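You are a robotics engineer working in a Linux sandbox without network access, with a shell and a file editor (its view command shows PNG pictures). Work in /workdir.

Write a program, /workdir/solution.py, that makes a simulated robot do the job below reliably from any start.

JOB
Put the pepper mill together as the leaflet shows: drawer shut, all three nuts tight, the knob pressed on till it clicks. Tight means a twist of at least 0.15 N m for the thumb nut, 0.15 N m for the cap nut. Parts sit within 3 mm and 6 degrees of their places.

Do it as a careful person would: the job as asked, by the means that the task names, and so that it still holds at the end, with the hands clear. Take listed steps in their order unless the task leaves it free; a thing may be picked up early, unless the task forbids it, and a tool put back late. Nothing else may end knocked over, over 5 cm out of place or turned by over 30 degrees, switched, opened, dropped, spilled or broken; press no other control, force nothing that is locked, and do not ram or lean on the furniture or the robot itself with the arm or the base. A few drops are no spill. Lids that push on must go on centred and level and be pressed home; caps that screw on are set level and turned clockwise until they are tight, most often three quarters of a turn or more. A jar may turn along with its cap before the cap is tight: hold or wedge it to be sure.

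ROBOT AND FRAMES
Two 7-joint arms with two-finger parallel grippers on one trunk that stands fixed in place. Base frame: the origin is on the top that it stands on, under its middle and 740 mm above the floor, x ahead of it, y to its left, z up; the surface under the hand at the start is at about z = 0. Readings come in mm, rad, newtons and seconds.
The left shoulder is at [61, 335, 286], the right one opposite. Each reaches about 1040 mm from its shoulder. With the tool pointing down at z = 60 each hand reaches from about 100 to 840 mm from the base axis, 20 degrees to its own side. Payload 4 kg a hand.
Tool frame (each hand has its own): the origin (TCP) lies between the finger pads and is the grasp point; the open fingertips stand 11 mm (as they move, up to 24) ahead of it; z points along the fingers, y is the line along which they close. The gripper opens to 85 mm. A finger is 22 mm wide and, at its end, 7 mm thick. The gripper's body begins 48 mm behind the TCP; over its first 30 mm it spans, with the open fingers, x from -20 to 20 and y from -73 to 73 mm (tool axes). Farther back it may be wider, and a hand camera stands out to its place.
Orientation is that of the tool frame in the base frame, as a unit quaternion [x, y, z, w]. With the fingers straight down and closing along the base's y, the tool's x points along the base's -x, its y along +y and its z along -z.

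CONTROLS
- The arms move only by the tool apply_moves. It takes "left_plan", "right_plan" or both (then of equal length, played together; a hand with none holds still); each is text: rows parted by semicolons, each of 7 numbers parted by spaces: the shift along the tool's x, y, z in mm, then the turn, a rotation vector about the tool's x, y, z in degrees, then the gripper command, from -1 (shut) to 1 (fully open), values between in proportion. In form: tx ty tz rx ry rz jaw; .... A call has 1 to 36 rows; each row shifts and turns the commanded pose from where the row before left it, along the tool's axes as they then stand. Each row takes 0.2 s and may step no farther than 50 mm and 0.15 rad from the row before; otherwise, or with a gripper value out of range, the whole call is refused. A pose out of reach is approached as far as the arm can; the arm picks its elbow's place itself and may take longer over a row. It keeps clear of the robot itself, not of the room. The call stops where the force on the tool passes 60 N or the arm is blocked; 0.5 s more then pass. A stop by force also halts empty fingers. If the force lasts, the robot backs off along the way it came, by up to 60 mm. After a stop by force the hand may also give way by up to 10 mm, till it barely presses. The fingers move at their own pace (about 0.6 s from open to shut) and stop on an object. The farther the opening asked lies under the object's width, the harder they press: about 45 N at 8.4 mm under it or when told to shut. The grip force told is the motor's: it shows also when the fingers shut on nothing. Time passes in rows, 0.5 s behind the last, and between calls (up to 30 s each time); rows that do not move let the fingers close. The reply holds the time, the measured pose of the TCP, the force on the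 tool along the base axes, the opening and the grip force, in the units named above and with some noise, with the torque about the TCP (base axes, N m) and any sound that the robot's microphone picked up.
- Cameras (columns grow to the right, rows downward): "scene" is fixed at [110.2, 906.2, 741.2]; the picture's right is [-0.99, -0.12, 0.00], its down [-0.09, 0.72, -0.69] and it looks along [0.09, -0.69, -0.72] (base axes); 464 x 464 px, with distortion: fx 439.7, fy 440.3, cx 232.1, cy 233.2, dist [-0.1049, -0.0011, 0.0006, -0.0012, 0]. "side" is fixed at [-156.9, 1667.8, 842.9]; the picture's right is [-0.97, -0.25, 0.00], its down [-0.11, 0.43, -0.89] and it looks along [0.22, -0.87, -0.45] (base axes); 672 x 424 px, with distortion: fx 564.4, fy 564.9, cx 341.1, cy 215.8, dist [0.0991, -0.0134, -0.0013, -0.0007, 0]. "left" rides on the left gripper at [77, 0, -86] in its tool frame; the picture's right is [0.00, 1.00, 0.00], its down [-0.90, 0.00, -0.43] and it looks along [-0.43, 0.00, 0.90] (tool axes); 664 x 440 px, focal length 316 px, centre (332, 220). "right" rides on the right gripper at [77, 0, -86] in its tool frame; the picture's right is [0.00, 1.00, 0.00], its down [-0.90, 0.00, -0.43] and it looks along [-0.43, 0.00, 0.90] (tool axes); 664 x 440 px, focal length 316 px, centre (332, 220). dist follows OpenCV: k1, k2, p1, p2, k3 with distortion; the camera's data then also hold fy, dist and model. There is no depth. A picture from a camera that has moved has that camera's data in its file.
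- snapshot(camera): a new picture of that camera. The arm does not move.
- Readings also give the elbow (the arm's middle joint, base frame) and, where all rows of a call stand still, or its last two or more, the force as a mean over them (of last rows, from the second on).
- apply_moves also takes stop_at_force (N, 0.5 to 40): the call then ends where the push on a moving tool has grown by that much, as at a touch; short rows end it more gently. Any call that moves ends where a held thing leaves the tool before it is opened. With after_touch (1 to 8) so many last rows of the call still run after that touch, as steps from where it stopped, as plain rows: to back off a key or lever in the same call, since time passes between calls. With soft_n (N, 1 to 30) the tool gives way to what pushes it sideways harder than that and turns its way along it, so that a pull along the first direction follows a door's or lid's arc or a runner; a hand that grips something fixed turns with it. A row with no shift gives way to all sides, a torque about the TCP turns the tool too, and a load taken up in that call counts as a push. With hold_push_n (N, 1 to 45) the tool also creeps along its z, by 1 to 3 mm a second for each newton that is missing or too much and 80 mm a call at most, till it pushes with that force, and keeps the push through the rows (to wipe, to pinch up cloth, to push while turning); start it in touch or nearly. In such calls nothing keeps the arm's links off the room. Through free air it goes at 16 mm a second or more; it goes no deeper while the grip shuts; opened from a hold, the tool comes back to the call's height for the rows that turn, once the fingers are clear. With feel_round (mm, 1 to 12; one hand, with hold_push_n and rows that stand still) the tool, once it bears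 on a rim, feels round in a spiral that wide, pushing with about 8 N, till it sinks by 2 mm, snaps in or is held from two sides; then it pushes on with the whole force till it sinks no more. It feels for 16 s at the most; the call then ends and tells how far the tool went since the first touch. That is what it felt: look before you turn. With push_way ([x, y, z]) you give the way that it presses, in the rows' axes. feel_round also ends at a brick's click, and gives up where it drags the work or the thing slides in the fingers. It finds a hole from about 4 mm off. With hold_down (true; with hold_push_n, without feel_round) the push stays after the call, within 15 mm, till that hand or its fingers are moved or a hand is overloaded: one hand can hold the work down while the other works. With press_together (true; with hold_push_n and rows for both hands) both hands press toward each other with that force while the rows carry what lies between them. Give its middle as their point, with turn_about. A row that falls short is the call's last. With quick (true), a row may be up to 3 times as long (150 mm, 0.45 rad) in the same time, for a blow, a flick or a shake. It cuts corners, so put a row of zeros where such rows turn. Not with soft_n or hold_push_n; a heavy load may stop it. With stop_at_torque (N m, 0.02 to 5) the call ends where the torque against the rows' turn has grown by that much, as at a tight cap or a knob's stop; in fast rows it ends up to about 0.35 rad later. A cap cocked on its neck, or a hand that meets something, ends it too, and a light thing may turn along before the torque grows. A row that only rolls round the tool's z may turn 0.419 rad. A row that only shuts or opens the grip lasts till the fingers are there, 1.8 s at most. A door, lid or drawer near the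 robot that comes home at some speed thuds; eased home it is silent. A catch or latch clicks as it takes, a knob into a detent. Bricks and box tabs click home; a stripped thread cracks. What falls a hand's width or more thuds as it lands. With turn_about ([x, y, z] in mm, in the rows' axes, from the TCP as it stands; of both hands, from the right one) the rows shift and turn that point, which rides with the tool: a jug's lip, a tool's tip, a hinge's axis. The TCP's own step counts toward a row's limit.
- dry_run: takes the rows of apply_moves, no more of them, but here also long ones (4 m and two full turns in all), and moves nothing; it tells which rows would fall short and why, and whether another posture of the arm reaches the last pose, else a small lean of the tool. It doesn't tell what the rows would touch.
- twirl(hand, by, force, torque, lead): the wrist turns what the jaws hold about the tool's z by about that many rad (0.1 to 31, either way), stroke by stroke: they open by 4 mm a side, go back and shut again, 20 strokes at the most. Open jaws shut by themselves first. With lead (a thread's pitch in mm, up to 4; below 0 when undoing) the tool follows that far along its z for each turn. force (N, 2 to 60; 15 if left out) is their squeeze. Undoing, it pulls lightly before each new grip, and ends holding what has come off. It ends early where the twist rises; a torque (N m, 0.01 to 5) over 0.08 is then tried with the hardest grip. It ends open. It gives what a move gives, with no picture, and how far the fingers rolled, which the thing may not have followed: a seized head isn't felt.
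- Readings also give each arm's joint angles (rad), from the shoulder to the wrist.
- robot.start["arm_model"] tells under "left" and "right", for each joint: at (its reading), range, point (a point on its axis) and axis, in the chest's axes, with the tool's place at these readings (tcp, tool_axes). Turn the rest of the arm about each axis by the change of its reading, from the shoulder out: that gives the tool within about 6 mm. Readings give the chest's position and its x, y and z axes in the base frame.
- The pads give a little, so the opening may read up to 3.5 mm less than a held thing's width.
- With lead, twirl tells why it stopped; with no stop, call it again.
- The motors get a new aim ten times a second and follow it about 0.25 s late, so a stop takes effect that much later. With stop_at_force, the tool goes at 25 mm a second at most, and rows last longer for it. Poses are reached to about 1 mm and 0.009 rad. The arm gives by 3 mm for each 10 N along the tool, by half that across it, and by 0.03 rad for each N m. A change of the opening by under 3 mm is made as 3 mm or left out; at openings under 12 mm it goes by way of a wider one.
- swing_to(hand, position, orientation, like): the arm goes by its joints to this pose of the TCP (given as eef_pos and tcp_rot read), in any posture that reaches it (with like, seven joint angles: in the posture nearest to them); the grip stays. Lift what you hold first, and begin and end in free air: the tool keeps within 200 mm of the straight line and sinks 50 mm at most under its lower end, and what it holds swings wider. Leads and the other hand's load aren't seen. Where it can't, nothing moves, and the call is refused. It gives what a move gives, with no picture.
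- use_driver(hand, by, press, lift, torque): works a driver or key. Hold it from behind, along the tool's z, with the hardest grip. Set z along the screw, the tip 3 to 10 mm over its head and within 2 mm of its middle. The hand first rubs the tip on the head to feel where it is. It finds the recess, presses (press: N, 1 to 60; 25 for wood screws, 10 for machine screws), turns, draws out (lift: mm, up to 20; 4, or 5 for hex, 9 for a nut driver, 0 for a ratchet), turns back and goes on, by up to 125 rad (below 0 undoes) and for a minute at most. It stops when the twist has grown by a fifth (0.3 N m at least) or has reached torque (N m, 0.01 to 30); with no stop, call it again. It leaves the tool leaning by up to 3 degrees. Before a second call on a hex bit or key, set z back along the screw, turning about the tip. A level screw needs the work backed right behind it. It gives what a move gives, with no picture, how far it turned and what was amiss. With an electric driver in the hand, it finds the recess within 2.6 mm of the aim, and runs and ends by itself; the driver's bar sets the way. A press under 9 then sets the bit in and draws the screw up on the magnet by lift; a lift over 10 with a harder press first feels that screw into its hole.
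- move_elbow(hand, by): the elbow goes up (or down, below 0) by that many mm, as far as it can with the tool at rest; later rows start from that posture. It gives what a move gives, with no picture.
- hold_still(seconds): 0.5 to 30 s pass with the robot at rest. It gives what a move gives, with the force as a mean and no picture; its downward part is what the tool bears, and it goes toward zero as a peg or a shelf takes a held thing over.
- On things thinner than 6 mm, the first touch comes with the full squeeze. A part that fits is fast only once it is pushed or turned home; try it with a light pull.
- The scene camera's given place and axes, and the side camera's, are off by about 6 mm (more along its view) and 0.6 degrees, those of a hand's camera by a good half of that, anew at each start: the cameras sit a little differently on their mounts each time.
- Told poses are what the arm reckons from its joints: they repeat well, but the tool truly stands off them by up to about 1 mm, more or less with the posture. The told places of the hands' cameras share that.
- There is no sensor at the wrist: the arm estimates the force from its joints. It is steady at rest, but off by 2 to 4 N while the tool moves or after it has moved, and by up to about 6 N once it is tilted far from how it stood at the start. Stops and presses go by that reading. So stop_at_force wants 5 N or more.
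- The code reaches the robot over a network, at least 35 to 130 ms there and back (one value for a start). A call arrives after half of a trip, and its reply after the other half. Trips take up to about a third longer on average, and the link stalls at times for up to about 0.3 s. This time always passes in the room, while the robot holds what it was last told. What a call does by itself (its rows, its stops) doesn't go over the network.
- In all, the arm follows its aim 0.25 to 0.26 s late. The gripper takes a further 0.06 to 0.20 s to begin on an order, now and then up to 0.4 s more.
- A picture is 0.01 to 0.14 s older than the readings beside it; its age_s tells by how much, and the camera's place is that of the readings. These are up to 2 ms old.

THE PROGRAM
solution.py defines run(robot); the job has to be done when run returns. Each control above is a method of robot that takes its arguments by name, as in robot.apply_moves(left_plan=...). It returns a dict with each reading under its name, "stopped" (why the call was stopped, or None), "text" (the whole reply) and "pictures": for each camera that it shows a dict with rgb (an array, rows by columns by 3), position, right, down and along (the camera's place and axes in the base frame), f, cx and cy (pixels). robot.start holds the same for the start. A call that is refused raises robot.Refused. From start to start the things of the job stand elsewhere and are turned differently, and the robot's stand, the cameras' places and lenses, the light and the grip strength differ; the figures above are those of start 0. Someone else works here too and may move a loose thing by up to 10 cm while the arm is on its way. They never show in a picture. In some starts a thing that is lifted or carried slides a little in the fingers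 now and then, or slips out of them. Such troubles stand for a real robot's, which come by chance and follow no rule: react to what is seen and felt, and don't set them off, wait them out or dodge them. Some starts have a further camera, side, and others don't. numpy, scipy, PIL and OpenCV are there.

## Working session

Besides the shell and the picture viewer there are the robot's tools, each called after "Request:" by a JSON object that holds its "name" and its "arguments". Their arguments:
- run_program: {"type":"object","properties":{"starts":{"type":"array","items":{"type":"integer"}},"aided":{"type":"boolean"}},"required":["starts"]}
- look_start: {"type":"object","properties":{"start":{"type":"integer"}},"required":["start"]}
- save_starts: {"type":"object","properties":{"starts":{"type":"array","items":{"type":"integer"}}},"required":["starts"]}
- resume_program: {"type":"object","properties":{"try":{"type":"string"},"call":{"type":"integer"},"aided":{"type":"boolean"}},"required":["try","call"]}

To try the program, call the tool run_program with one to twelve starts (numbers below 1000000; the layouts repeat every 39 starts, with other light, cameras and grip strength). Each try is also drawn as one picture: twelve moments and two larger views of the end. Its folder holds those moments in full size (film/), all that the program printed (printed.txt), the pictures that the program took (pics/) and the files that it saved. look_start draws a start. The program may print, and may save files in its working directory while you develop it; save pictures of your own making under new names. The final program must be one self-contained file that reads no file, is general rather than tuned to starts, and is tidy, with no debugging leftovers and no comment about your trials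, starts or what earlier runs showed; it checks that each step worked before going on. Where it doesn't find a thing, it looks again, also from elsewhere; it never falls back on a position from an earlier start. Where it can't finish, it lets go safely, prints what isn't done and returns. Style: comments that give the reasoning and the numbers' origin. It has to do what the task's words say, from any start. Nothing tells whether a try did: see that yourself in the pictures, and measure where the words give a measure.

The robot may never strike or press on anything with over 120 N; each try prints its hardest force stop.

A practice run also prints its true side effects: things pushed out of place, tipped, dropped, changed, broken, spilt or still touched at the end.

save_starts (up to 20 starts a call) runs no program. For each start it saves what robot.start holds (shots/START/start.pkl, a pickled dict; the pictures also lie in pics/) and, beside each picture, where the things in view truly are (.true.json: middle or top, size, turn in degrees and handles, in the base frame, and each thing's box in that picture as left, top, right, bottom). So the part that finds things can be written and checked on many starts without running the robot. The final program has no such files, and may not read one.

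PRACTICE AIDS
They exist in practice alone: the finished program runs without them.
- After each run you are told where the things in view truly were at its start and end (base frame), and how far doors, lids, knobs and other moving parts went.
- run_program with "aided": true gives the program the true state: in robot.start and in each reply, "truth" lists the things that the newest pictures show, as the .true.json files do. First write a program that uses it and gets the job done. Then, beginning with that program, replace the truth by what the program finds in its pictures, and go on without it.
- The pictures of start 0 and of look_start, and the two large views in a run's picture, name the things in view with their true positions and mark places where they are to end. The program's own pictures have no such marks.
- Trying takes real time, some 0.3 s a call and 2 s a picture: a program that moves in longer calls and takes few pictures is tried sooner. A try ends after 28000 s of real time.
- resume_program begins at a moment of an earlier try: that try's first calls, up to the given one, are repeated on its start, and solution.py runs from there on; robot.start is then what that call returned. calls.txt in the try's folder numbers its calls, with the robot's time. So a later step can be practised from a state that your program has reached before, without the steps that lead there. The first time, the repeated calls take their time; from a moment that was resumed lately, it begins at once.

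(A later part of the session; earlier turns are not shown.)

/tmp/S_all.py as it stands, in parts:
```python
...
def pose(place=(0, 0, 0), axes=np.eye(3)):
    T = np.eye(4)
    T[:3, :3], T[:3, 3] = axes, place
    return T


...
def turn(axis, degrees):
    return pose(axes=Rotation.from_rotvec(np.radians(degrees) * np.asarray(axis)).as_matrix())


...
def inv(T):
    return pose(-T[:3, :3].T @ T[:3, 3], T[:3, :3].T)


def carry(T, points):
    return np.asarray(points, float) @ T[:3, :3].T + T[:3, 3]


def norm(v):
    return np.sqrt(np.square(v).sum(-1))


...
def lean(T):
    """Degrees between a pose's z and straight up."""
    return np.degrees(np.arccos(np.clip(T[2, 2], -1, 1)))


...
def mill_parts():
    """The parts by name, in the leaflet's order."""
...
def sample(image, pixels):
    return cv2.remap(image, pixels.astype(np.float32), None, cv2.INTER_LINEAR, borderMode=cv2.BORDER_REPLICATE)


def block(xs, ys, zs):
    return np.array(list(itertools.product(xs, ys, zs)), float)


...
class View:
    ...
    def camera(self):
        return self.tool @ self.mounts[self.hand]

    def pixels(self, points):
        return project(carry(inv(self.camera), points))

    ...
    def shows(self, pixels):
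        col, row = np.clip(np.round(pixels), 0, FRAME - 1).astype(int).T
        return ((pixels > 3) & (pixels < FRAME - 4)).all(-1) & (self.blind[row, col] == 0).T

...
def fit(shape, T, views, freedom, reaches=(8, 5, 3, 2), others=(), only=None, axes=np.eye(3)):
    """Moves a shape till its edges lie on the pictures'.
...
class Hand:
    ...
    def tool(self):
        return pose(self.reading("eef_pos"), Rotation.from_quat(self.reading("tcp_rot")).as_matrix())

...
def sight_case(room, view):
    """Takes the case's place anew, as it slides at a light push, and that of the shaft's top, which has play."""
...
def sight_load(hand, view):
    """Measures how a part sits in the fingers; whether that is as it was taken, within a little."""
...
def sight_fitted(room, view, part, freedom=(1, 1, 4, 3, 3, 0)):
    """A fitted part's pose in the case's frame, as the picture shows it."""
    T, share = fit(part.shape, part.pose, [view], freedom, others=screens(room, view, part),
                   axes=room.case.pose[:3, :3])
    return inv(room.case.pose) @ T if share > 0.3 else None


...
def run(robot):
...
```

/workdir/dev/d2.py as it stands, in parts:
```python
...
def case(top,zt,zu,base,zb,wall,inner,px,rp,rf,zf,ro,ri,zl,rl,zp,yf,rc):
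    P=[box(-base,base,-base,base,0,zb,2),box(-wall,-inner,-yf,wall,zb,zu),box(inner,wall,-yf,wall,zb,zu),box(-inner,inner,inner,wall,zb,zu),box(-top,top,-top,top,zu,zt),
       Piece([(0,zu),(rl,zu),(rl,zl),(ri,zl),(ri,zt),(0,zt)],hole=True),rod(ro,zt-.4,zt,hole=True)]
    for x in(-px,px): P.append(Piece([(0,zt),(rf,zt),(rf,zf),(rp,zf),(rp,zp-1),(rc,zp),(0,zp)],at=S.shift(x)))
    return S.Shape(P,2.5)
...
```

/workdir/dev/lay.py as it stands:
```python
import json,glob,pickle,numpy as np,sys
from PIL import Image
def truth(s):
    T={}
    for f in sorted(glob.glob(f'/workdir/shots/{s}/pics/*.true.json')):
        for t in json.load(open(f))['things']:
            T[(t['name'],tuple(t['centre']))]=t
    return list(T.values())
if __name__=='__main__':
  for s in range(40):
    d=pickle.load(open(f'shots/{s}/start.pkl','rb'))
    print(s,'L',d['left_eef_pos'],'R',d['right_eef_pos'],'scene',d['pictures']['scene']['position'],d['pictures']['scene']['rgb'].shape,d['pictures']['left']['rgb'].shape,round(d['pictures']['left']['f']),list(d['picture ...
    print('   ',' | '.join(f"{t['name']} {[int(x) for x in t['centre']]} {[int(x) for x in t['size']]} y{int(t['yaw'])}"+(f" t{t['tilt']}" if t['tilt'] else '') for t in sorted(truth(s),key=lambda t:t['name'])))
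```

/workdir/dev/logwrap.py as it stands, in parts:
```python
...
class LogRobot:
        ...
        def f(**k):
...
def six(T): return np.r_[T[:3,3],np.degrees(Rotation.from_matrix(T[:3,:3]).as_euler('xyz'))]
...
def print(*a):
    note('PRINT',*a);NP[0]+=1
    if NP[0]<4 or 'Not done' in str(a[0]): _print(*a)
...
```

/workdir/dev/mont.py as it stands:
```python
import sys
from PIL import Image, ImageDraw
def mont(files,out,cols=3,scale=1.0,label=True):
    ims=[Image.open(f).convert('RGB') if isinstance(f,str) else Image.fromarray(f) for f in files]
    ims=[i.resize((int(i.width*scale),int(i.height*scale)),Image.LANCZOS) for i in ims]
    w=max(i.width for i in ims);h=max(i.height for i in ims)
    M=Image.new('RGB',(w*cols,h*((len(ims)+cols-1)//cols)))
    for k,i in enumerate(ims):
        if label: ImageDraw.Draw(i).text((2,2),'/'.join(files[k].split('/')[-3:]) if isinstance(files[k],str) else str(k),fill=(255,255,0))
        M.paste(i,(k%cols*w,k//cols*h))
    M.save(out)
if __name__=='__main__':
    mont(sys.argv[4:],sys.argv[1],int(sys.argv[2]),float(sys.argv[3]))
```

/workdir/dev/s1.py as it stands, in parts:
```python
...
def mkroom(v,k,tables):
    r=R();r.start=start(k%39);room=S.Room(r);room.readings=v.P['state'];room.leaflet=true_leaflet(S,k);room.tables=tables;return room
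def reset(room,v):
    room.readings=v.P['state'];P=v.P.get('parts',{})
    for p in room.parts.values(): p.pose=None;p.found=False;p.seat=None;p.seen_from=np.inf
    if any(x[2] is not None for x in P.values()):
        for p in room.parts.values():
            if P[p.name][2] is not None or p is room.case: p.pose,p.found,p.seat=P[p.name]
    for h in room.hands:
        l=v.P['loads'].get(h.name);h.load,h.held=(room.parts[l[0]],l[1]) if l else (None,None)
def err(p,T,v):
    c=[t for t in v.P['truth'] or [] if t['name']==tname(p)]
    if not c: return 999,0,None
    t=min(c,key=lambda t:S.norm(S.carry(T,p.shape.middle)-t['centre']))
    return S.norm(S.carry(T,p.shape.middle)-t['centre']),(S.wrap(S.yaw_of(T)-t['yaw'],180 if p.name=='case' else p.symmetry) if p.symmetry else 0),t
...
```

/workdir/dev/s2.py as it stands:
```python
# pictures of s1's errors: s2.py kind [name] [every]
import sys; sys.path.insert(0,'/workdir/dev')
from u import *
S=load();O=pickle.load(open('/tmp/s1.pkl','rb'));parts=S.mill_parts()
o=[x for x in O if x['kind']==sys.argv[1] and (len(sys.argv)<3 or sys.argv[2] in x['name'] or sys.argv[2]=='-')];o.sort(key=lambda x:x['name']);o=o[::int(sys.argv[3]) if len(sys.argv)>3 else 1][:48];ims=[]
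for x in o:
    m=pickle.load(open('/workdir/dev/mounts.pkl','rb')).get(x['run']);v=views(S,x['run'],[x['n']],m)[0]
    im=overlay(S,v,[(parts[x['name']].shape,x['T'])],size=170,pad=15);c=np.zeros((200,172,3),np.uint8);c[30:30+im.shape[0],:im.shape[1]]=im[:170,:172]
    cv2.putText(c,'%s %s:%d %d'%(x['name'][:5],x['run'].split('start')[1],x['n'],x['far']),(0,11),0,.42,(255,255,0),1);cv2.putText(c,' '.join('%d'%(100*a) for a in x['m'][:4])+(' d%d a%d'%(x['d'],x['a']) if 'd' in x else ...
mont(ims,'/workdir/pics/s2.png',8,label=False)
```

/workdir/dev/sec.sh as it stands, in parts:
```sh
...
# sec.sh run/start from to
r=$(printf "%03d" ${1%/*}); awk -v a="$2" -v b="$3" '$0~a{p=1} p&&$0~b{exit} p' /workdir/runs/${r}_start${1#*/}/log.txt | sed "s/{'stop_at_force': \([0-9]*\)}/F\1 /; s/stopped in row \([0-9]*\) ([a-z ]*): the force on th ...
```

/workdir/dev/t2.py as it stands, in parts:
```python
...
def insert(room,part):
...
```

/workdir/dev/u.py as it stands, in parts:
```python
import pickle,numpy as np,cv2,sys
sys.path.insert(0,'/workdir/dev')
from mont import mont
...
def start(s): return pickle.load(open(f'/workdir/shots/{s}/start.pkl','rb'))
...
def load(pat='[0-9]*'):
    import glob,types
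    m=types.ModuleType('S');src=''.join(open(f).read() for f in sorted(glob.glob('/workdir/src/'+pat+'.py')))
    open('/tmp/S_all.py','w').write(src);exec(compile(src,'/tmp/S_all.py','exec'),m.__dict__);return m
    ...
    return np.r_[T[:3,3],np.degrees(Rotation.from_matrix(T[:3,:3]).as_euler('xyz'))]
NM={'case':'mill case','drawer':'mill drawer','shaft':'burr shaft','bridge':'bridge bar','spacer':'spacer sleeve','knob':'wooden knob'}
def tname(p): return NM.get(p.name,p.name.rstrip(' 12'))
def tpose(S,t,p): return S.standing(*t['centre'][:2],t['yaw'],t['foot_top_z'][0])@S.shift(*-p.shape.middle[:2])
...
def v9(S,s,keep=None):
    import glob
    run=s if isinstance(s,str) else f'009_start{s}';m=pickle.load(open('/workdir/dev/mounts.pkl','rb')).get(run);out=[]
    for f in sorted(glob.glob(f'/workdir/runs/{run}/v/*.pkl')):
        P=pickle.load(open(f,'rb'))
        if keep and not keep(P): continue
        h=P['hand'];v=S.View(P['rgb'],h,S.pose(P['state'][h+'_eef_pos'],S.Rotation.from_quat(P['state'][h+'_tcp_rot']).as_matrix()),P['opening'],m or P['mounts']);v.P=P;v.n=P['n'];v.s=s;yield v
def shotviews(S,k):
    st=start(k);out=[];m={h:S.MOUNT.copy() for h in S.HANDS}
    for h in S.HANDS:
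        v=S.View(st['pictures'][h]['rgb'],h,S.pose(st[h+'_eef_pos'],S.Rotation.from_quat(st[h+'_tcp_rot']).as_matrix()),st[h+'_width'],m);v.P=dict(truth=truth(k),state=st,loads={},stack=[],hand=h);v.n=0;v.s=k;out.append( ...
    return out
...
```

View /workdir/pics/s2.png

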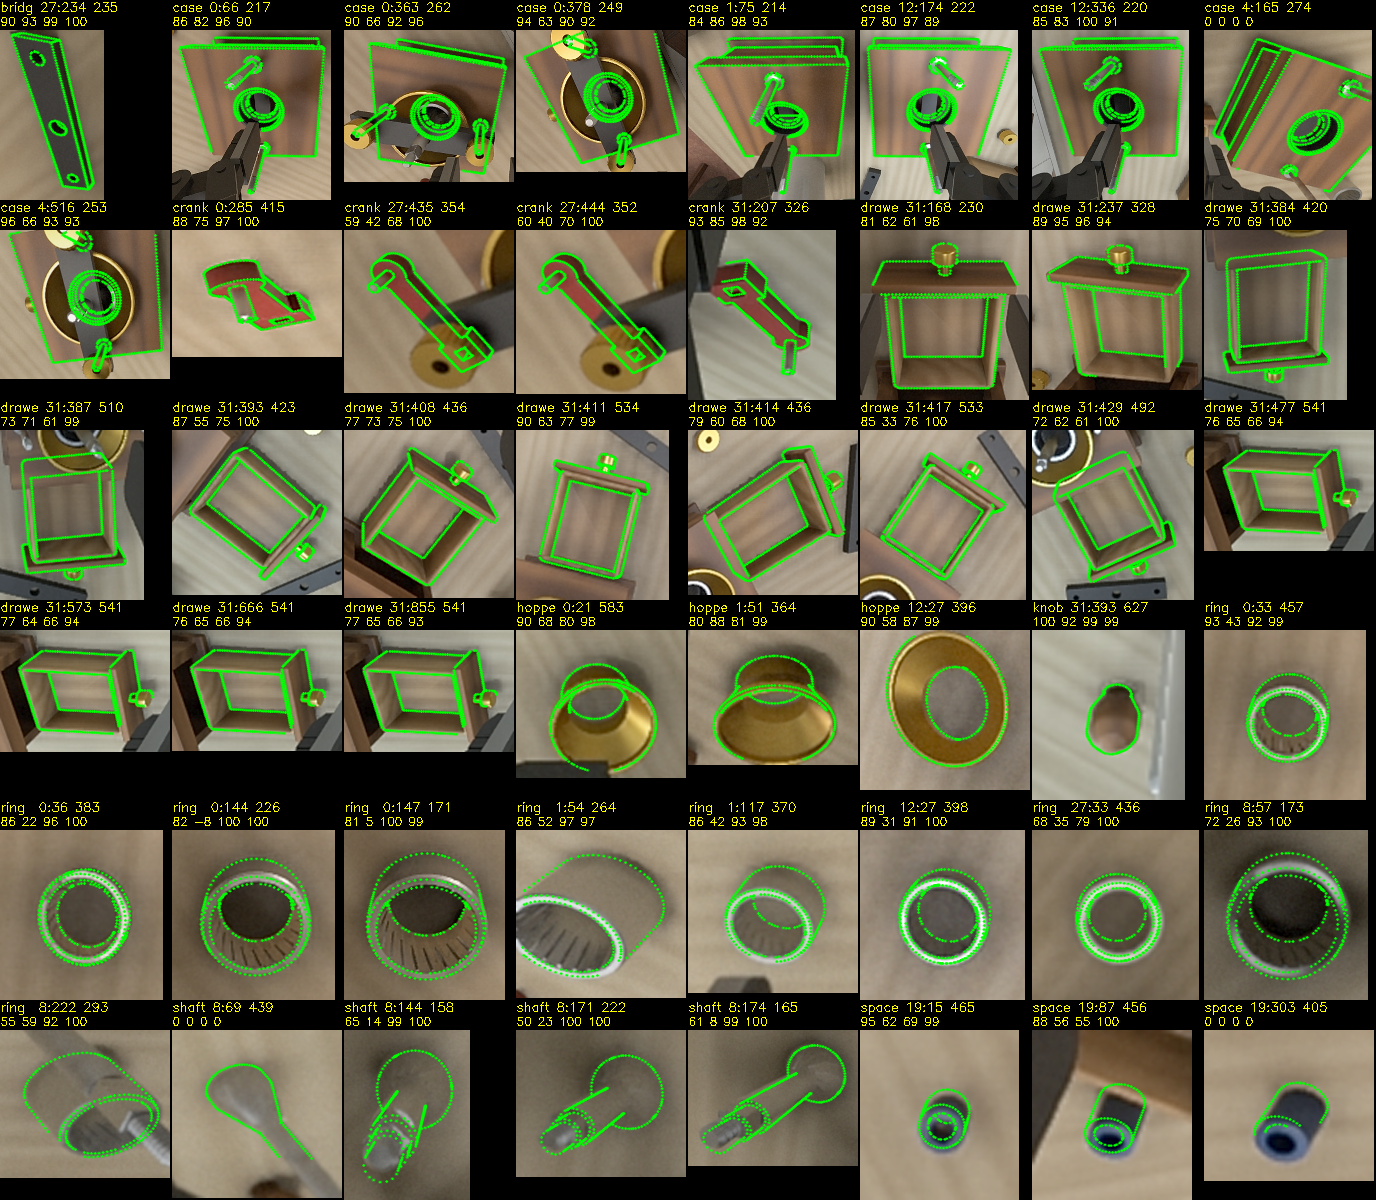

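```bash
cd /workdir && cat > dev/s3.py <<'EOF'
import sys,time,glob; sys.path.insert(0,'/workdir/dev')
from u import *
S=load();case=S.mill_parts()['case'];ims=[];rows=[]
def allv():
    for s in (0,1,4,8,12,19,27,31): yield from v9(S,s,lambda P:P['parts']['drawer'][2] is None and not P['loads'])
    for k in range(39): yield from shotviews(S,k)
for v in allv():
    t=[t for t in v.P['truth'] or [] if t['name']=='mill case']
    if not t: continue
    T0=tpose(S,t[0],case);eye=v.camera[:3,3]
    for a in (0,180):
        T=T0@S.turn(S.Z,a);e=S.carry(S.inv(T),eye)-(0,-55,25)
        if -e[1]<.3*S.norm(e) or S.norm(e)>520: continue
        if not v.shows(v.pixels(S.carry(T,S.block((-55,0,55),[-55],(10,45))))).all(): continue
        T1,sh=S.fit(case.shape,T0,[v],(5,5,0,0,0,3));T=T1@S.turn(S.Z,a)
        g=S.block(np.arange(-56,56.1,.5),[-55],np.arange(52,9,-.5)).reshape(225,-1,3).transpose(1,0,2)
        im=S.sample(v.smooth,v.pixels(S.carry(T,g)));L=np.log(im.mean(2)+6)
        es=S.fit(case.shape,T,[v],(0,0,0,0,0,0),(2,),only=lambda p:(p[:,2]>9)&(p[:,2]<45)&(abs(p[:,0])<44)&(p[:,1]>-55.5)&(p[:,1]<0))[1]
        c=np.zeros((104,228,3),np.uint8);c[18:,:225]=255*(im/255)**.7;cv2.putText(c,'%s %s:%d el%d az%d e%.2f'%('FB'[a>0],v.s,v.n,np.degrees(np.arctan2(e[2],-e[1])),np.degrees(np.arctan2(e[0],-e[1])),es),(0,12),0,.42,(255,255,0),1);ims.append((a,c))
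ims.sort(key=lambda x:x[0]);print(len(ims));mont([c for a,c in ims][::max(1,len(ims)//48)],'/workdir/pics/s3.png',6,label=False)
EOF
python dev/s3.py
```

```text
21
```

View /workdir/pics/s3.png

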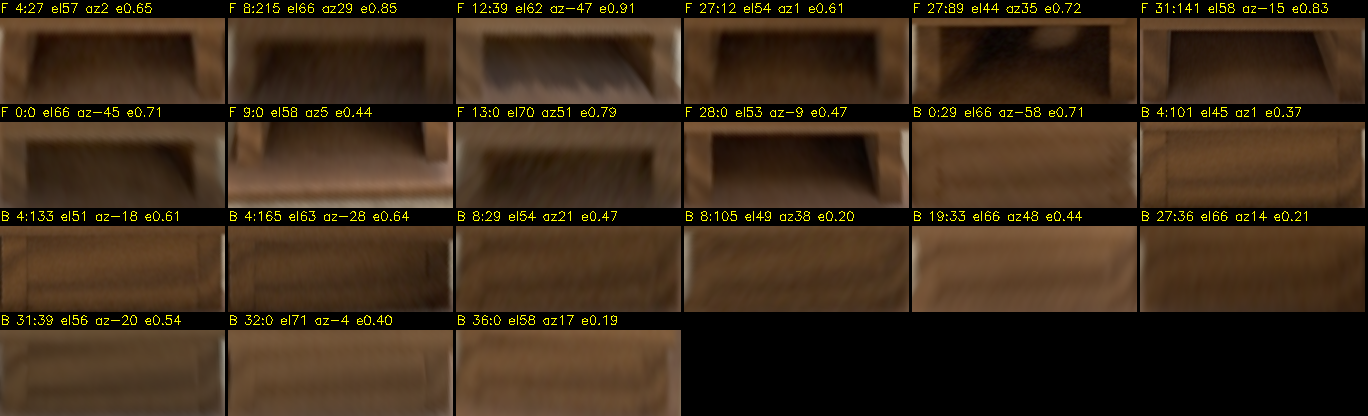

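```bash
cd /workdir && grep -h REFUSED runs/009*/log.txt | cut -c1-260 | sed 's/[0-9]\+/N/g' | sort | uniq -c; grep -c REFUSED runs/009*/log.txt; for s in 0 1 4 8 12 19 27 31; do grep -B5 -m1 "left the tool" runs/009_start$s/log.txt | grep -v '#' | cut -c1-150 | sed "s/^/$s: /"; done; python dev/replay.py 2>&1 | head -30
```

```text
     18    # REFUSED swing_to it found no way there; nothing moved
runs/009_start0/log.txt:0
runs/009_start1/log.txt:0
runs/009_start12/log.txt:0
runs/009_start19/log.txt:7
runs/009_start27/log.txt:3
runs/009_start31/log.txt:0
runs/009_start4/log.txt:8
runs/009_start8/log.txt:0
0: 791 3058s apply l [264.7, -164.1, 67.5] yaw-66.9 tilt0.2 F[0.3, 1.1, 0.1] Tz-0.19 w41.6 q3=-0.02 q7=-0.03 
0: 792 3061s apply l {'stop_at_force': 10}[264.5, -164.1, 32.7] yaw-66.9 tilt0.2 F[-0.6, 0.4, 1.3] Tz-0.09 w41.6 q3=-0.02 q7=-0.03 
0: 793 3062s apply l [264.5, -163.9, 32.4] yaw-66.9 tilt0.2 F[-0.8, 0.6, 1.3] Tz-0.12 w25.5 q3=-0.02 q7=-0.03 
0: 794 3063s apply l [264.1, -163.5, 72.5] yaw-66.9 tilt0.2 F[0.8, 1.6, -0.7] Tz-0.11 w25.5 q3=-0.03 q7=-0.03 
0: 795 3066s swing l [379.5, 93.3, 182.3] yaw8.9 tilt0.3 F[0.6, 1.5, 1.7] Tz-0.16 w0.0 q3=-0.00 q7=-0.79 !! heard: thud | stopped (left hand): the held t
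1: 208 snap right
1: 209 326s apply r [332.2, -152.7, 118.6] yaw-3.0 tilt0.2 F[-0.4, 1.2, -1.2] Tz0.14 w58.0 q3=-0.01 q7=-0.62 
1: 210 329s apply r {'stop_at_force': 10}[332.1, -152.9, 83.9] yaw-3.0 tilt0.2 F[-0.7, 1.7, 0.1] Tz0.18 w58.0 q3=-0.01 q7=-0.62 
1: 211 330s apply r [332.5, -153.3, 83.9] yaw-3.1 tilt0.1 F[2.1, 1.1, 0.0] Tz0.13 w41.1 q3=-0.00 q7=-0.62 
1: 212 332s apply r [332.5, -152.8, 124.2] yaw-3.1 tilt0.2 F[0.8, 0.4, -0.4] Tz-0.18 w7.3 q3=-0.01 q7=-0.63 !! stopped in row 2 (right hand): the held th
8: 207 316s apply l [195.6, -50.5, 73.6] yaw-119.7 tilt0.3 F[-1.1, 0.3, 0.2] Tz0.07 w33.3 q3=-0.02 q7=0.84 
8: 208 319s apply l {'stop_at_force': 10}[196.0, -50.5, 37.8] yaw-119.7 tilt0.1 F[-0.4, 1.8, 1.6] Tz0.12 w33.3 q3=-0.02 q7=0.84 
8: 209 320s apply l [195.9, -50.4, 37.7] yaw-119.7 tilt0.1 F[-0.5, 1.9, 1.8] Tz0.14 w17.6 q3=-0.02 q7=0.84 
8: 210 321s apply l [196.2, -50.0, 78.8] yaw-119.7 tilt0.0 F[-1.2, 1.5, -2.0] Tz-0.14 w17.6 q3=-0.04 q7=0.84 
8: 211 323s swing l [152.3, 71.7, 237.2] yaw-137.1 tilt0.3 F[-2.8, 0.2, -1.6] Tz0.03 w0.0 q3=-0.02 q7=1.17 !! heard: thud | stopped (left hand): the held
left [268. 210. 420.] ([(241, 29, 0), (256, 29, 45), (496, 9, 26), (201, 0, 19)], 0, 0)
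right [137. -71. 240.] ([(102, 29, 45), (174, 22, 43), (258, 29, 45), (166, 29, 30)], 26, 0)
right [210. 172. 127.] ([(97, 14, 32), (-27, 29, 11), (68, 29, 45), (166, 0, 30)], 24, 0)
right [137. -71. 240.] ([(89, 16, 32), (-7, 0, 11), (68, 0, 45), (168, 29, 30)], 30, 0)
right [ 347. -213.  194.] ([(104, 0, 45), (176, 5, 43), (257, 0, 45), (168, 0, 30)], 30, 0)

right [ 268. -210.  420.] ([(241, 29, 0), (60, 29, 0), (493, 0, 38), (208, 29, 5)], 0, 0)
left [ -33. -107.  134.] ([(35, 29, 42), (60, 0, 11), (56, 0, 45), (331, 29, 0)], 2, 0)
left [246. 100. 220.] ([(21, 12, 15), (83, 15, 11), (75, 4, 45), (207, 29, 31)], 54, 0)
left [246. 100. 175.] ([(148, 29, 26), (188, 0, 43), (353, 14, 26), (204, 29, 33)], 1, 0)
```

```bash
cd /workdir && cat > dev/l1.py <<'EOF'
# sight_load on logged pictures
import sys,time,glob; sys.path.insert(0,'/workdir/dev')
from s1 import *
SH=[];_f=S.fit
def fit(*a,**k):
    r=_f(*a,**k);SH.append(r[1]);return r
S.fit=fit
def ev(run):
    k=int(run.split('start')[1]);room=None;out=[]
    for v in v9(S,run,lambda P:P['hand'] in P['loads']):
        room=room or mkroom(v,k,{});reset(room,v);h=room.hands[v.hand=='right'];p=h.load;SH.clear();H=h.held
        ok=S.sight_load(h,v);t=err(p,v.tool@H,v)[2]
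        if t is None: continue
        d0,d1=(v.tool[:3,:3].T@(S.carry(v.tool@x,p.shape.middle)-t['centre']) for x in (H,h.held))
        out.append(dict(run=run,n=v.n,name=p.name,kind='ok' if ok else 'slid',T=v.tool@h.held,far=t['tilt'],m=(SH[0],max(SH[1:]+[0])),d0=d0,d1=d1,tilt=t['tilt'],lean=S.lean(v.tool@h.held)))
    return out
if __name__=='__main__':
    from multiprocessing import Pool
    runs=sorted(f.split('/')[-1] for a in sys.argv[1:] for f in glob.glob(f'/workdir/runs/{a}'))
    O=sum(Pool(2).map(ev,runs,1),[]);pickle.dump(O,open('/tmp/s1.pkl','wb'))
    for nm in S.mill_parts():
        o=[x for x in O if x['name']==nm and x['kind']=='ok']
        if o: print('%-12s %3d'%(nm,len(o)),'share',np.percentile([x['m'][0] for x in o],[0,20,50]),'d1 mean',np.mean([x['d1'] for x in o],0),'sd',np.std([x['d1'] for x in o],0),'tilt',max(x['tilt'] for x in o))
    for x in O:
        if x['kind']=='slid' or x['tilt']>3 or S.norm(x['d1'])>2.2: print(x['run'][9:],x['n'],x['name'],x['kind'],np.array(x['m']),x['d0'].round(1),x['d1'].round(1),x['tilt'],round(x['lean']))
EOF
export OMP_NUM_THREADS=1 OPENBLAS_NUM_THREADS=1; python dev/l1.py '009*' | cut -c1-150
```

```text
case           9 share [0.27 0.81 0.85] d1 mean [ 0.58  0.51 -0.27] sd [1.51 0.34 0.48] tilt 1
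drawer        75 share [0.51 0.74 0.8 ] d1 mean [-0.5   0.26 -0.42] sd [0.68 0.59 0.69] tilt 4
ring burr     13 share [0.87 0.89 0.92] d1 mean [-0.12  0.2  -0.38] sd [0.59 0.42 0.21] tilt 0
shaft         12 share [0.64 0.73 0.81] d1 mean [-0.34  0.14  0.01] sd [0.36 0.44 0.39] tilt 1
hopper         9 share [0.52 0.59 0.68] d1 mean [-0.19 -0.39  0.43] sd [0.58 0.71 0.68] tilt 1
bridge        16 share [0.44 0.78 0.91] d1 mean [-1.74  0.33 -0.64] sd [4.24 0.42 0.51] tilt 0
thumb nut 1   11 share [0.84 0.91 0.95] d1 mean [-0.35  0.4  -0.09] sd [0.45 0.53 0.39] tilt 1
thumb nut 2    7 share [0.93 0.94 0.96] d1 mean [-0.13  0.1  -0.01] sd [0.43 0.33 0.16] tilt 0
spacer         4 share [0.76 0.77 0.88] d1 mean [-0.35 -0.13  0.59] sd [0.31 0.63 0.07] tilt 1
crank          6 share [0.81 0.83 0.86] d1 mean [-0.67 -0.15 -0.05] sd [0.61 0.56 0.24] tilt 1
cap nut        5 share [0.93 0.97 0.98] d1 mean [-0.3   0.08  0.37] sd [0.46 0.36 0.21] tilt 1
knob           2 share [0.8 0.8 0.8] d1 mean [-0.2   0.23  0.76] sd [0.1  0.35 0.16] tilt 1
0 53 bridge ok [0.92 0.97] [ 0.2  0.7 -3.2] [ 1.3  1.1 -2.4] 0 1
0 421 spacer slid [0.83 0.97] [0.5 0.3 0.2] [ 0.9  0.6 -1.9] 0 0
1 83 case ok [0.27 0.3 ] [ 5.   0.7 -0.9] [ 4.6  0.3 -1.2] 0 0
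12 129 drawer slid [0.52 0.7 ] [ 1.9 -0.5 -0.4] [ 0.6  0.6 -1.7] 1 1
12 205 drawer ok [0.63 0.84] [ 0.2  0.9 -2.1] [ 0.3  1.2 -1.9] 2 2
12 292 drawer slid [0.46 0.77] [ 1.3  0.4 -0.1] [-0.3  0.5 -0.4] 0 1
19 74 case slid [0.32 0.87] [-3.6  0.1 -0.5] [0.2 0.2 0.2] 1 1
19 155 ring burr slid [0.71 0.88] [0.4 0.5 0.5] [ 0.9  0.3 -1.7] 0 0
19 158 ring burr slid [0.83 0.95] [ 1.  -1.  -0.3] [ 1.3 -0.9 -2.6] 0 0
19 209 hopper slid [0.53 0.79] [-0.4 -0.3 -0. ] [-1.3 -0.3  0.4] 1 4
27 164 drawer ok [0.75 0.89] [-0.4 -0.5  0.8] [-2.2 -0.3  0.4] 0 0
27 168 drawer ok [0.78 0.88] [-1.1 -0.  -0.2] [-2.4  0.3 -0.7] 0 0
27 415 thumb nut 2 slid [0.82 0.96] [0.8 0.9 0.2] [ 0.5  0.9 -1.3] 0 2
27 504 spacer slid [0.72 0.84] [0.7 0.  0.4] [ 1.3  0.2 -1.7] 0 1
31 160 drawer slid [0.56 0.88] [ 0.5 -0.7 -2. ] [-0.6 -0.1  0.6] 3 4
31 269 hopper slid [0.56 0.72] [ 0.4 -0.1  0.2] [-2.2  0.   0.3] 0 2
31 293 bridge ok [0.45 0.54] [-12.6   0.6  -0.2] [-11.8   0.5  -0.3] 0 0
31 296 bridge ok [0.44 0.52] [-11.6  -0.3  -0.4] [-11.2  -0.3  -0.7] 0 0
31 353 bridge ok [0.48 0.56] [-11.3   0.2  -0.2] [-8.3  0.3 -0.4] 0 0
4 64 crank slid [0.69 0.93] [-2.1  0.3 -0. ] [-0.4  0.2  1.1] 0 3
4 155 drawer slid [0.18 0.46] [ 0.5 -1.5  8.4] [-1.7 -1.4 -3.7] 15 16
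4 176 drawer slid [0.74 0.87] [ 2.4 -1.7  0.3] [ 1.1 -1.3 -1.4] 0 0
4 189 drawer slid [0.73 0.87] [ 1.7 -0.1 -2.1] [ 0.8 -0.1 -0.9] 2 2
4 312 hopper slid [0.68 0.8 ] [ 1.3 -0.3  0.5] [ 1.5 -0.5 -0.3] 0 2
8 51 ring burr slid [0.17 0.9 ] [-4.9  0.3 -0.3] [ 1.6  0.5 -0.9] 0 1
8 157 drawer slid [0.41 0.86] [ 1.2 -0.8 -4.3] [ 0.9 -0.6 -0.8] 6 5
8 161 drawer slid [0.65 0.83] [-0.1 -0.5  1.5] [-0.2 -0.5 -0. ] 1 1
8 230 drawer ok [0.58 0.65] [-0.2 -1.1 -2.4] [-0.7 -0.7 -2.5] 3 1
8 233 drawer slid [0.7  0.86] [0.2 0.3 1.3] [ 0.3  0.4 -0.2] 1 1
8 253 drawer ok [0.65 0.67] [-0.3 -0.8 -3.3] [-0.7 -0.4 -3.4] 4 1
8 256 drawer slid [0.59 0.86] [-1.3 -0.9  1.6] [-1.1 -0.9 -0.3] 1 0
```

```bash
cd /workdir && cat > dev/l2.py <<'EOF'
# sight_case and sight_fitted on logged pictures
import sys,time,glob; sys.path.insert(0,'/workdir/dev')
from l1 import *
def ev(run):
    k=int(run.split('start')[1]);room=None;out=[]
    for v in v9(S,run,lambda P:P['stack'][-2]=='leave'):
        room=room or mkroom(v,k,{});reset(room,v);p=room.parts[v.P['target']];SH.clear()
        try: S.sight_case(room,v)
        except Exception: print('case',run,v.n,SH);continue
        c=SH[0];SH.clear();r=S.sight_fitted(room,v,p);t=err(p,p.pose,v)[2]
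        if t is None: continue
        out.append(dict(run=run,n=v.n,name=p.name,kind='ok',T=p.pose if r is None else room.case.pose@r,far=t['tilt'],m=(SH[0],c),d=np.zeros(6) if r is None else six(S.inv(p.seat)@r),true=t['centre']-S.carry(p.pose,p.shape.middle),tilt=t['tilt']))
    return out
if __name__=='__main__':
    from multiprocessing import Pool
    runs=sorted(f.split('/')[-1] for a in sys.argv[1:] for f in glob.glob(f'/workdir/runs/{a}'))
    O=sum(Pool(2).map(ev,runs,1),[]);pickle.dump(O,open('/tmp/s1.pkl','wb'))
    for nm in S.mill_parts():
        o=[x for x in O if x['name']==nm]
        if o: print('%-12s %3d'%(nm,len(o)),'share',np.percentile([x['m'][0] for x in o],[0,50]),'case',np.min([x['m'][1] for x in o]).round(2),'xy',np.max([S.norm(x['d'][:2]) for x in o]).round(1),'dz',np.array([x['d'][2]-x['true'][2] for x in o]).round(1),'tilt',[int(S.norm(x['d'][3:5])-x['tilt']) for x in o])
EOF
export OMP_NUM_THREADS=1 OPENBLAS_NUM_THREADS=1; python dev/l2.py '009*' | cut -c1-190; grep -h twirl runs/009_start27/log.txt | sed 's/{.*}//; s/yaw.*w[0-9.]* //' | cut -c1-250; grep -A8 "hold_push" runs/009_start27/log.txt | cut -c1-220
```

```text
383 621s twirl r [212.9, 133.4, 141.0] q3=0.52 q7=-2.58 !! fingers rolled: 16.755 | strokes: 6
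391 662s twirl r [212.8, 133.5, 139.5] q3=0.58 q7=-2.27 !! fingers rolled: 7.069 | strokes: 3
427 781s twirl l [279.1, 69.7, 141.4] q3=-1.50 q7=3.06 !! fingers rolled: 17.977 | strokes: 6
437 866s twirl l [279.7, 69.1, 137.8] q3=-1.49 q7=3.06 !! fingers rolled: 17.977 | strokes: 6
446 906s twirl l [280.2, 68.6, 136.5] q3=-1.10 q7=2.19 !! fingers rolled: 4.869 | strokes: 3 | stopped: the twist at the wrist rose to the torque asked for
459 999s twirl r [214.6, 131.2, 137.9] q3=0.47 q7=-2.58 !! fingers rolled: 13.614 | strokes: 5
467 1082s twirl r [214.1, 133.8, 137.9] q3=0.47 q7=-2.58 !! fingers rolled: 13.614 | strokes: 5
475 1166s twirl r [213.8, 134.1, 136.9] q3=0.02 q7=-0.90 !! fingers rolled: 8.517 | strokes: 8
482 1230s twirl r [213.2, 134.3, 137.6] q3=0.12 q7=-0.50 !! fingers rolled: 7.749 | strokes: 5 | stopped: it turns too hard, or the strokes slip, at about 0.34 N m
592 1455s twirl r [245.9, 101.2, 169.6] q3=0.66 q7=-3.06 !! fingers rolled: 17.279 | strokes: 6
601 1538s twirl r [245.8, 101.6, 168.1] q3=0.62 q7=-3.07 !! fingers rolled: 17.279 | strokes: 6
610 1578s twirl r [245.1, 102.4, 163.0] q3=1.01 q7=-2.58 !! fingers rolled: 3.997 | strokes: 3 | stopped: it turns too hard, or the strokes slip, at about 0.31 N m
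661 1682s apply l {'hold_push_n': 30}[197.9, 149.7, 149.8] yaw-45.8 tilt0.4 F[0.6, 0.4, 23.5] Tz-0.03 w25.1 q3=0.03 q7=-0.09 !! heard: snap
662 1684s apply l [198.3, 149.5, 150.3] yaw-45.9 tilt0.3 F[2.7, 0.0, 1.5] Tz0.13 w36.0 q3=0.03 q7=-0.09 
663 1685s apply l [196.5, 151.1, 199.7] yaw-45.8 tilt0.3 F[1.1, 1.6, -0.3] Tz0.14 w36.0 q3=0.01 q7=-0.11 
664 1686s apply l [196.5, 151.0, 199.7] yaw-45.8 tilt0.3 F[1.0, 1.7, -0.2] Tz0.13 w36.0 q3=0.01 q7=-0.11 
665 snap left
   # case [0.99] moved [0.57, -0.05, 0.08] [-1.1, -0.9, -1.0] [1.17, 0.17]
   # fitted knob [0.82] [1.06, -0.14, -1.45, -1.48, 0.8, 0.02] true off [-0.5, 0.5, -0.1] 2
   # ===== shut_drawer
666 1690s swing l [314.0, 313.6, 304.1] yaw-0.1 tilt0.1 F[0.6, -0.3, -0.1] Tz0.11 w36.0 q3=0.05 q7=-0.07 
```

```bash
cd /workdir && grep -oh "heard: [a-z ,]*" runs/*/log.txt | sort | uniq -c; python - <<'EOF'
import pickle,glob,collections
c=collections.Counter()
for f in glob.glob('/workdir/runs/009_start27/v/*.pkl'): c[tuple(pickle.load(open(f,'rb'))['stack'][-2:])]+=1
print(c)
EOF
for s in 0 4 19; do grep TIGHT runs/009_start$s/log.txt; grep -h twirl runs/009_start$s/log.txt | sed "s/{'by': \([0-9.]*\).*}/\1 /; s/\[[-0-9.]*, [-0-9.]*, \([0-9.]*\)\] yaw.*F\(.*\) w.*!!/\1 \2/; s/fingers rolled//; s/strokes: //; s/the twist at the wrist//; s/it turns too hard, or the strokes//" | cut -c1-130 | head -16; done
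```

```text
      1 heard: snap
      3 heard: thud 
Counter({('fetch', 'take'): 28, ('bring', 'sight_work'): 20, ('thumb_nuts', 'screw_down'): 12, ('attempt', 'search'): 8, ('attempt', 'calibrate'): 8, ('unload', 'put_down'): 8, ('stack', 'leave'): 5, ('attempt', 'slide_drawer'): 4, ('fit_cap', 'screw_down'): 4, ('slide_drawer', 'sight_work'): 4, ('restage', 'take'): 4, ('start_nut', 'leave'): 3, ('fit_knob', 'turn_crank'): 2, ('make_room', 'take'): 2, ('attempt', 'first_look'): 2, ('make_room', 'put_down'): 2, ('restage', 'put_down'): 2, ('attempt', 'shut_drawer'): 1, ('fit_crank', 'leave'): 1, ('fit_knob', 'leave'): 1, ('slide_drawer', 'shut_drawer'): 1, ('fit_cap', 'turn_crank'): 1, ('fit_crank', 'set_square'): 1})
   # TIGHT 0.8
264 457s twirl l  140.3 [-0.8, 1.2, -0.4] Tz0.02 : 17.802 | 6
274 503s twirl l  139.5 [-1.3, 0.4, 1.9] Tz-0.07 : 7.924 | 3
325 648s twirl r 31.0 140.7 [-0.1, -0.7, 1.2] Tz-0.13 : 17.279 | 6
334 732s twirl r 31.0 139.2 [-0.2, 0.3, 1.3] Tz-0.11 : 17.279 | 6
343 814s twirl r 31.0 138.2 [0.1, 0.7, 1.0] Tz-0.10 : 7.854 | 8 | stopped:  slip, at about 0.42 N m
357 917s twirl l 31.0 139.6 [0.2, -0.2, -0.5] Tz-0.17 : 12.514 | 9
371 1028s twirl l 31.0 143.6 [-0.3, 0.8, 0.1] Tz-0.02 : 7.33 | 8 | stopped:  slip, at about 0.38 N m
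386 1073s twirl l 31.0 138.6 [0.4, 0.5, 0.6] Tz0.10 : 2.932 | 2 | stopped: the grip shut on nothing
399 1127s twirl l 31.0 138.2 [-0.2, 0.3, 0.4] Tz0.04 : 5.411 | 5 | stopped:  slip, at about 0.49 N m
507 1349s twirl l 31.0 167.0 [-1.2, -0.3, -0.1] Tz0.03 : 17.977 | 6
517 1436s twirl l 31.0 165.1 [-1.3, 1.1, 0.1] Tz-0.04 : 17.977 | 6
527 1486s twirl l 31.0 167.6 [-1.1, 0.5, 0.8] Tz-0.04 : 2.723 | 4 | stopped:  slip, at about 0.43 N m
535 1545s twirl l 31.0 167.4 [0.5, 0.1, -0.5] Tz-0.14 : 5.533 | 5 | stopped:  slip, at about 0.37 N m
543 1632s twirl l 31.0 168.3 [-0.2, 0.3, 0.6] Tz-0.14 : 17.977 | 6
552 1693s twirl l 31.0 167.7 [-0.5, 0.4, -0.3] Tz-0.18 : 5.411 | 5 | stopped:  slip, at about 0.45 N m
560 1747s twirl l 31.0 167.3 [0.9, 0.2, -1.2] Tz-0.06 : 5.411 | 5 | stopped:  slip, at about 0.45 N m
   # TIGHT 0.8
422 680s twirl r  138.2 [-0.2, -3.2, 0.9] Tz0.10 : 17.802 | 6
459 806s twirl r 31.0 138.3 [-0.5, -2.3, 2.0] Tz0.20 : 17.977 | 6
468 893s twirl r 31.0 136.8 [0.0, -2.5, 1.2] Tz0.02 : 17.977 | 6
477 932s twirl r 31.0 134.4 [-1.0, -3.8, 1.5] Tz0.19 : 3.159 | 3 | stopped:  slip, at about 0.32 N m
489 1027s twirl r 31.0 135.3 [0.5, -3.4, 1.4] Tz0.15 : 16.511 | 7
497 1067s twirl r 31.0 133.3 [-2.2, -2.6, 2.2] Tz0.09 : 4.59 | 2 | stopped: the grip shut on nothing
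511 1114s twirl r 31.0 134.3 [-2.5, -1.8, 2.1] Tz0.23 : 2.915 | 2 | stopped: the grip shut on nothing
524 1150s twirl r 31.0 134.3 [-1.8, -1.9, 1.9] Tz0.16 : 3.002 | 2 | stopped: the grip shut on nothing
537 1205s twirl r 31.0 134.1 [-0.9, -4.3, 2.4] Tz-0.04 : 5.62 | 3 | stopped: the grip shut on nothing
551 1266s twirl r 31.0 134.7 [-0.7, -2.5, 3.2] Tz0.09 : 6.754 | 6 | stopped:  slip, at about 0.46 N m
   # TIGHT 0.35
272 476s twirl l  138.4 [-0.7, 1.9, -0.2] Tz-0.02 : 17.802 | 6
282 506s twirl l  139.0 [0.0, 1.2, 2.1] Tz0.02 : 2.88 | 2
318 622s twirl l 31.0 138.5 [1.5, 1.5, -0.6] Tz-0.01 : 17.977 | 6
327 706s twirl l 31.0 136.6 [0.5, 2.0, -0.5] Tz0.04 : 17.977 | 6
336 745s twirl l 31.0 134.7 [0.9, 1.4, 1.7] Tz0.14 : 2.88 | 3 | stopped:  slip, at about 0.30 N m
349 835s twirl l 31.0 135.3 [-0.1, 1.5, 0.0] Tz-0.01 : 14.783 | 7 | stopped:  slip, at about 0.28 N m
```

```bash
cd /workdir && sed -i "s/P\['stack'\]\[-2\]/P['stack'][-1]/g" dev/l2.py dev/s1.py && export OMP_NUM_THREADS=1 OPENBLAS_NUM_THREADS=1; python dev/l2.py '009*' | cut -c1-190; sed -i "s/(' d%d a%d'%(x\['d'\],x\['a'\]) if 'd' in x else '')/(' d%d a%d'%(x['d'],x['a']) if 'a' in x else '')/" dev/s2.py; python dev/s2.py ok hopper
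```

```text
ring burr      6 share [0.78 0.83] case 0.86 xy 0.8 dz [2.5 1.9 2.5 2.2 2.5 2.4] tilt [0, 0, 0, 0, 0, 0]
shaft          6 share [0.69 0.75] case 0.83 xy 0.9 dz [1.5 2.4 4.8 3.7 1.9 2.4] tilt [0, 0, 0, 0, 0, 0]
hopper         6 share [0.73 0.83] case 0.9 xy 2.4 dz [-5.7 -2.4 -7.1 -5.6 -1.3 -5.9] tilt [2, 4, 1, 0, 3, 1]
bridge         5 share [0.87 0.94] case 0.85 xy 0.7 dz [1.5 2.  1.9 2.5 2.1] tilt [0, 0, 0, 2, 0]
thumb nut 1    5 share [0.92 0.93] case 0.87 xy 1.9 dz [0.8 1.7 0.7 3.3 1. ] tilt [0, 0, 0, 1, 0]
thumb nut 2    4 share [0.86 0.97] case 0.81 xy 1.2 dz [2.1 1.7 2.5 2.2] tilt [1, 0, 1, 0]
spacer         3 share [0.75 0.91] case 0.92 xy 1.5 dz [1.4 2.5 5.2] tilt [0, 1, 0]
crank          3 share [0.69 0.78] case 0.92 xy 1.2 dz [2.2 0.3 4.1] tilt [0, -6, -4]
cap nut        2 share [0.86 0.92] case 0.9 xy 0.6 dz [0.9 0.3] tilt [0, 1]
knob           1 share [0.93 0.93] case 0.99 xy 1.5 dz [-0.3] tilt [-1]
```

View /workdir/pics/s2.png

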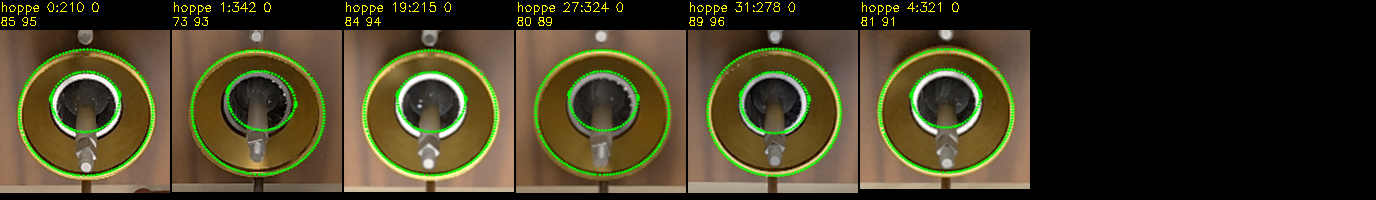

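```bash
cd /workdir && cat dev/dims2.py | head -30; python - <<'EOF'
import sys; sys.path.insert(0,'/workdir/dev')
from u import *
S=load()
print({(round(start(k)['pictures'][h]['f'],2),start(k)['pictures'][h]['cx'],start(k)['pictures'][h]['cy'],start(k)['pictures'][h]['rgb'].shape,'dist' in start(k)['pictures'][h]) for k in range(40) for h in S.HANDS})
M=pickle.load(open('dev/mounts.pkl','rb'));A=np.array([six(S.inv(S.MOUNT)@m[h]) for m in M.values() for h in S.HANDS]);print(A[:,2],A.mean(0),A.std(0))
EOF
grep -h "# calib" runs/009*/log.txt | cut -d']' -f1 | awk -F, '{printf "%s ",$3}'
```

```text
from u import *
from scipy.spatial import cKDTree
def fitdims(S,make,d,free,groups,reaches=(5,3,2,2,1.5,1.5),freedom=(5,5,.5,.1,.1,5),mount=False,others=None):
    nf=len(free);first=[g[0].copy() for g in groups]
    for reach in reaches:
        sh=make(**d);shs=[make(**{**d,k:d[k]+.1}) for k in free];M=[];W=[];J=[]
        f=lambda p,a:np.c_[p,3*np.abs(a)];trees=[cKDTree(f(s2.samples[:,0],s2.samples[:,1])) for s2 in shs]
        for gi,g in enumerate(groups):
            for v in g[1]:
                o=S.Outline(sh,g[0],v,g[2] if len(g)>2 else ())
                if len(o.points)<5: continue
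                m,w,sl,sm=o.match(g[0],reach);cols=[]
                for s2,t in zip(shs,trees):
                    dp=s2.samples[t.query(f(o.points,o.along))[1],0]-o.points;dp-=o.along*(dp*o.along).sum(1)[:,None];dp[S.norm(dp)>.3]=0
                    cols.append((dp*sl[:,:3]).sum(1)/.1)
                P=np.zeros((len(m),12*len(groups)));P[:,12*gi:12*gi+6]=sl;P[:,12*gi+6:12*gi+12]=sm*mount
                M.append(m);W.append(w);J.append(np.c_[np.array(cols).T,P])
        M,W,J=map(np.concatenate,(M,W,J));st=np.zeros(J.shape[1]);fr=np.array(freedom)
        s1=np.r_[1/np.r_[fr[:3],np.radians(fr[3:])]**2,1/np.square([4,4,4,.007,.007,.007])]
        stiff=np.r_[np.ones(nf),np.tile(s1*10,len(groups))]
        gone=np.concatenate([np.zeros(nf)]+[np.r_[S.step_of(S.inv(a)@g[0]),mount*S.step_of(S.inv(S.MOUNT)@g[1][0].mounts[g[1][0].hand])] for a,g in zip(first,groups)])
        for sc_ in(reach,reach/2,reach/4):
            w=W/(1+((M-J@st)/sc_)**2);st=np.linalg.solve(J.T*w@J+np.diag(stiff),J.T@(w*M)-stiff*gone)
        for k,x in zip(free,st): d[k]+=x
        for gi,g in enumerate(groups):
            x=st[nf+12*gi:][:12];g[0]=g[0]@S.nudge(x[:6]);v=g[1][0]
            if mount: v.mounts[v.hand]=v.mounts[v.hand]@S.nudge(x[6:])
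    print({k:round(float(x),2) for k,x in d.items()},'share',np.mean(W*(abs(M)<1)).round(3),'mad',np.median(abs(M[W>.5])).round(3))
    return make(**d)
{(316.4, 332.0, 220.0, (440, 664, 3), False)}
[ 7.12 -2.37 -8.52  0.25  5.84  0.56  0.12 -3.47  5.85  0.48  3.26 -5.47 -3.93  1.95  5.12  2.93] [ 0.95 -1.    0.61 -0.08  0.02 -0.01] [1.97 2.3  4.32 0.29 0.2  0.13]
 8.81  -0.65  -6.8  1.97  7.55  2.28  1.78  -1.68  7.68  2.26  4.99  -3.75  -2.18  3.79  6.9  4.65 
```

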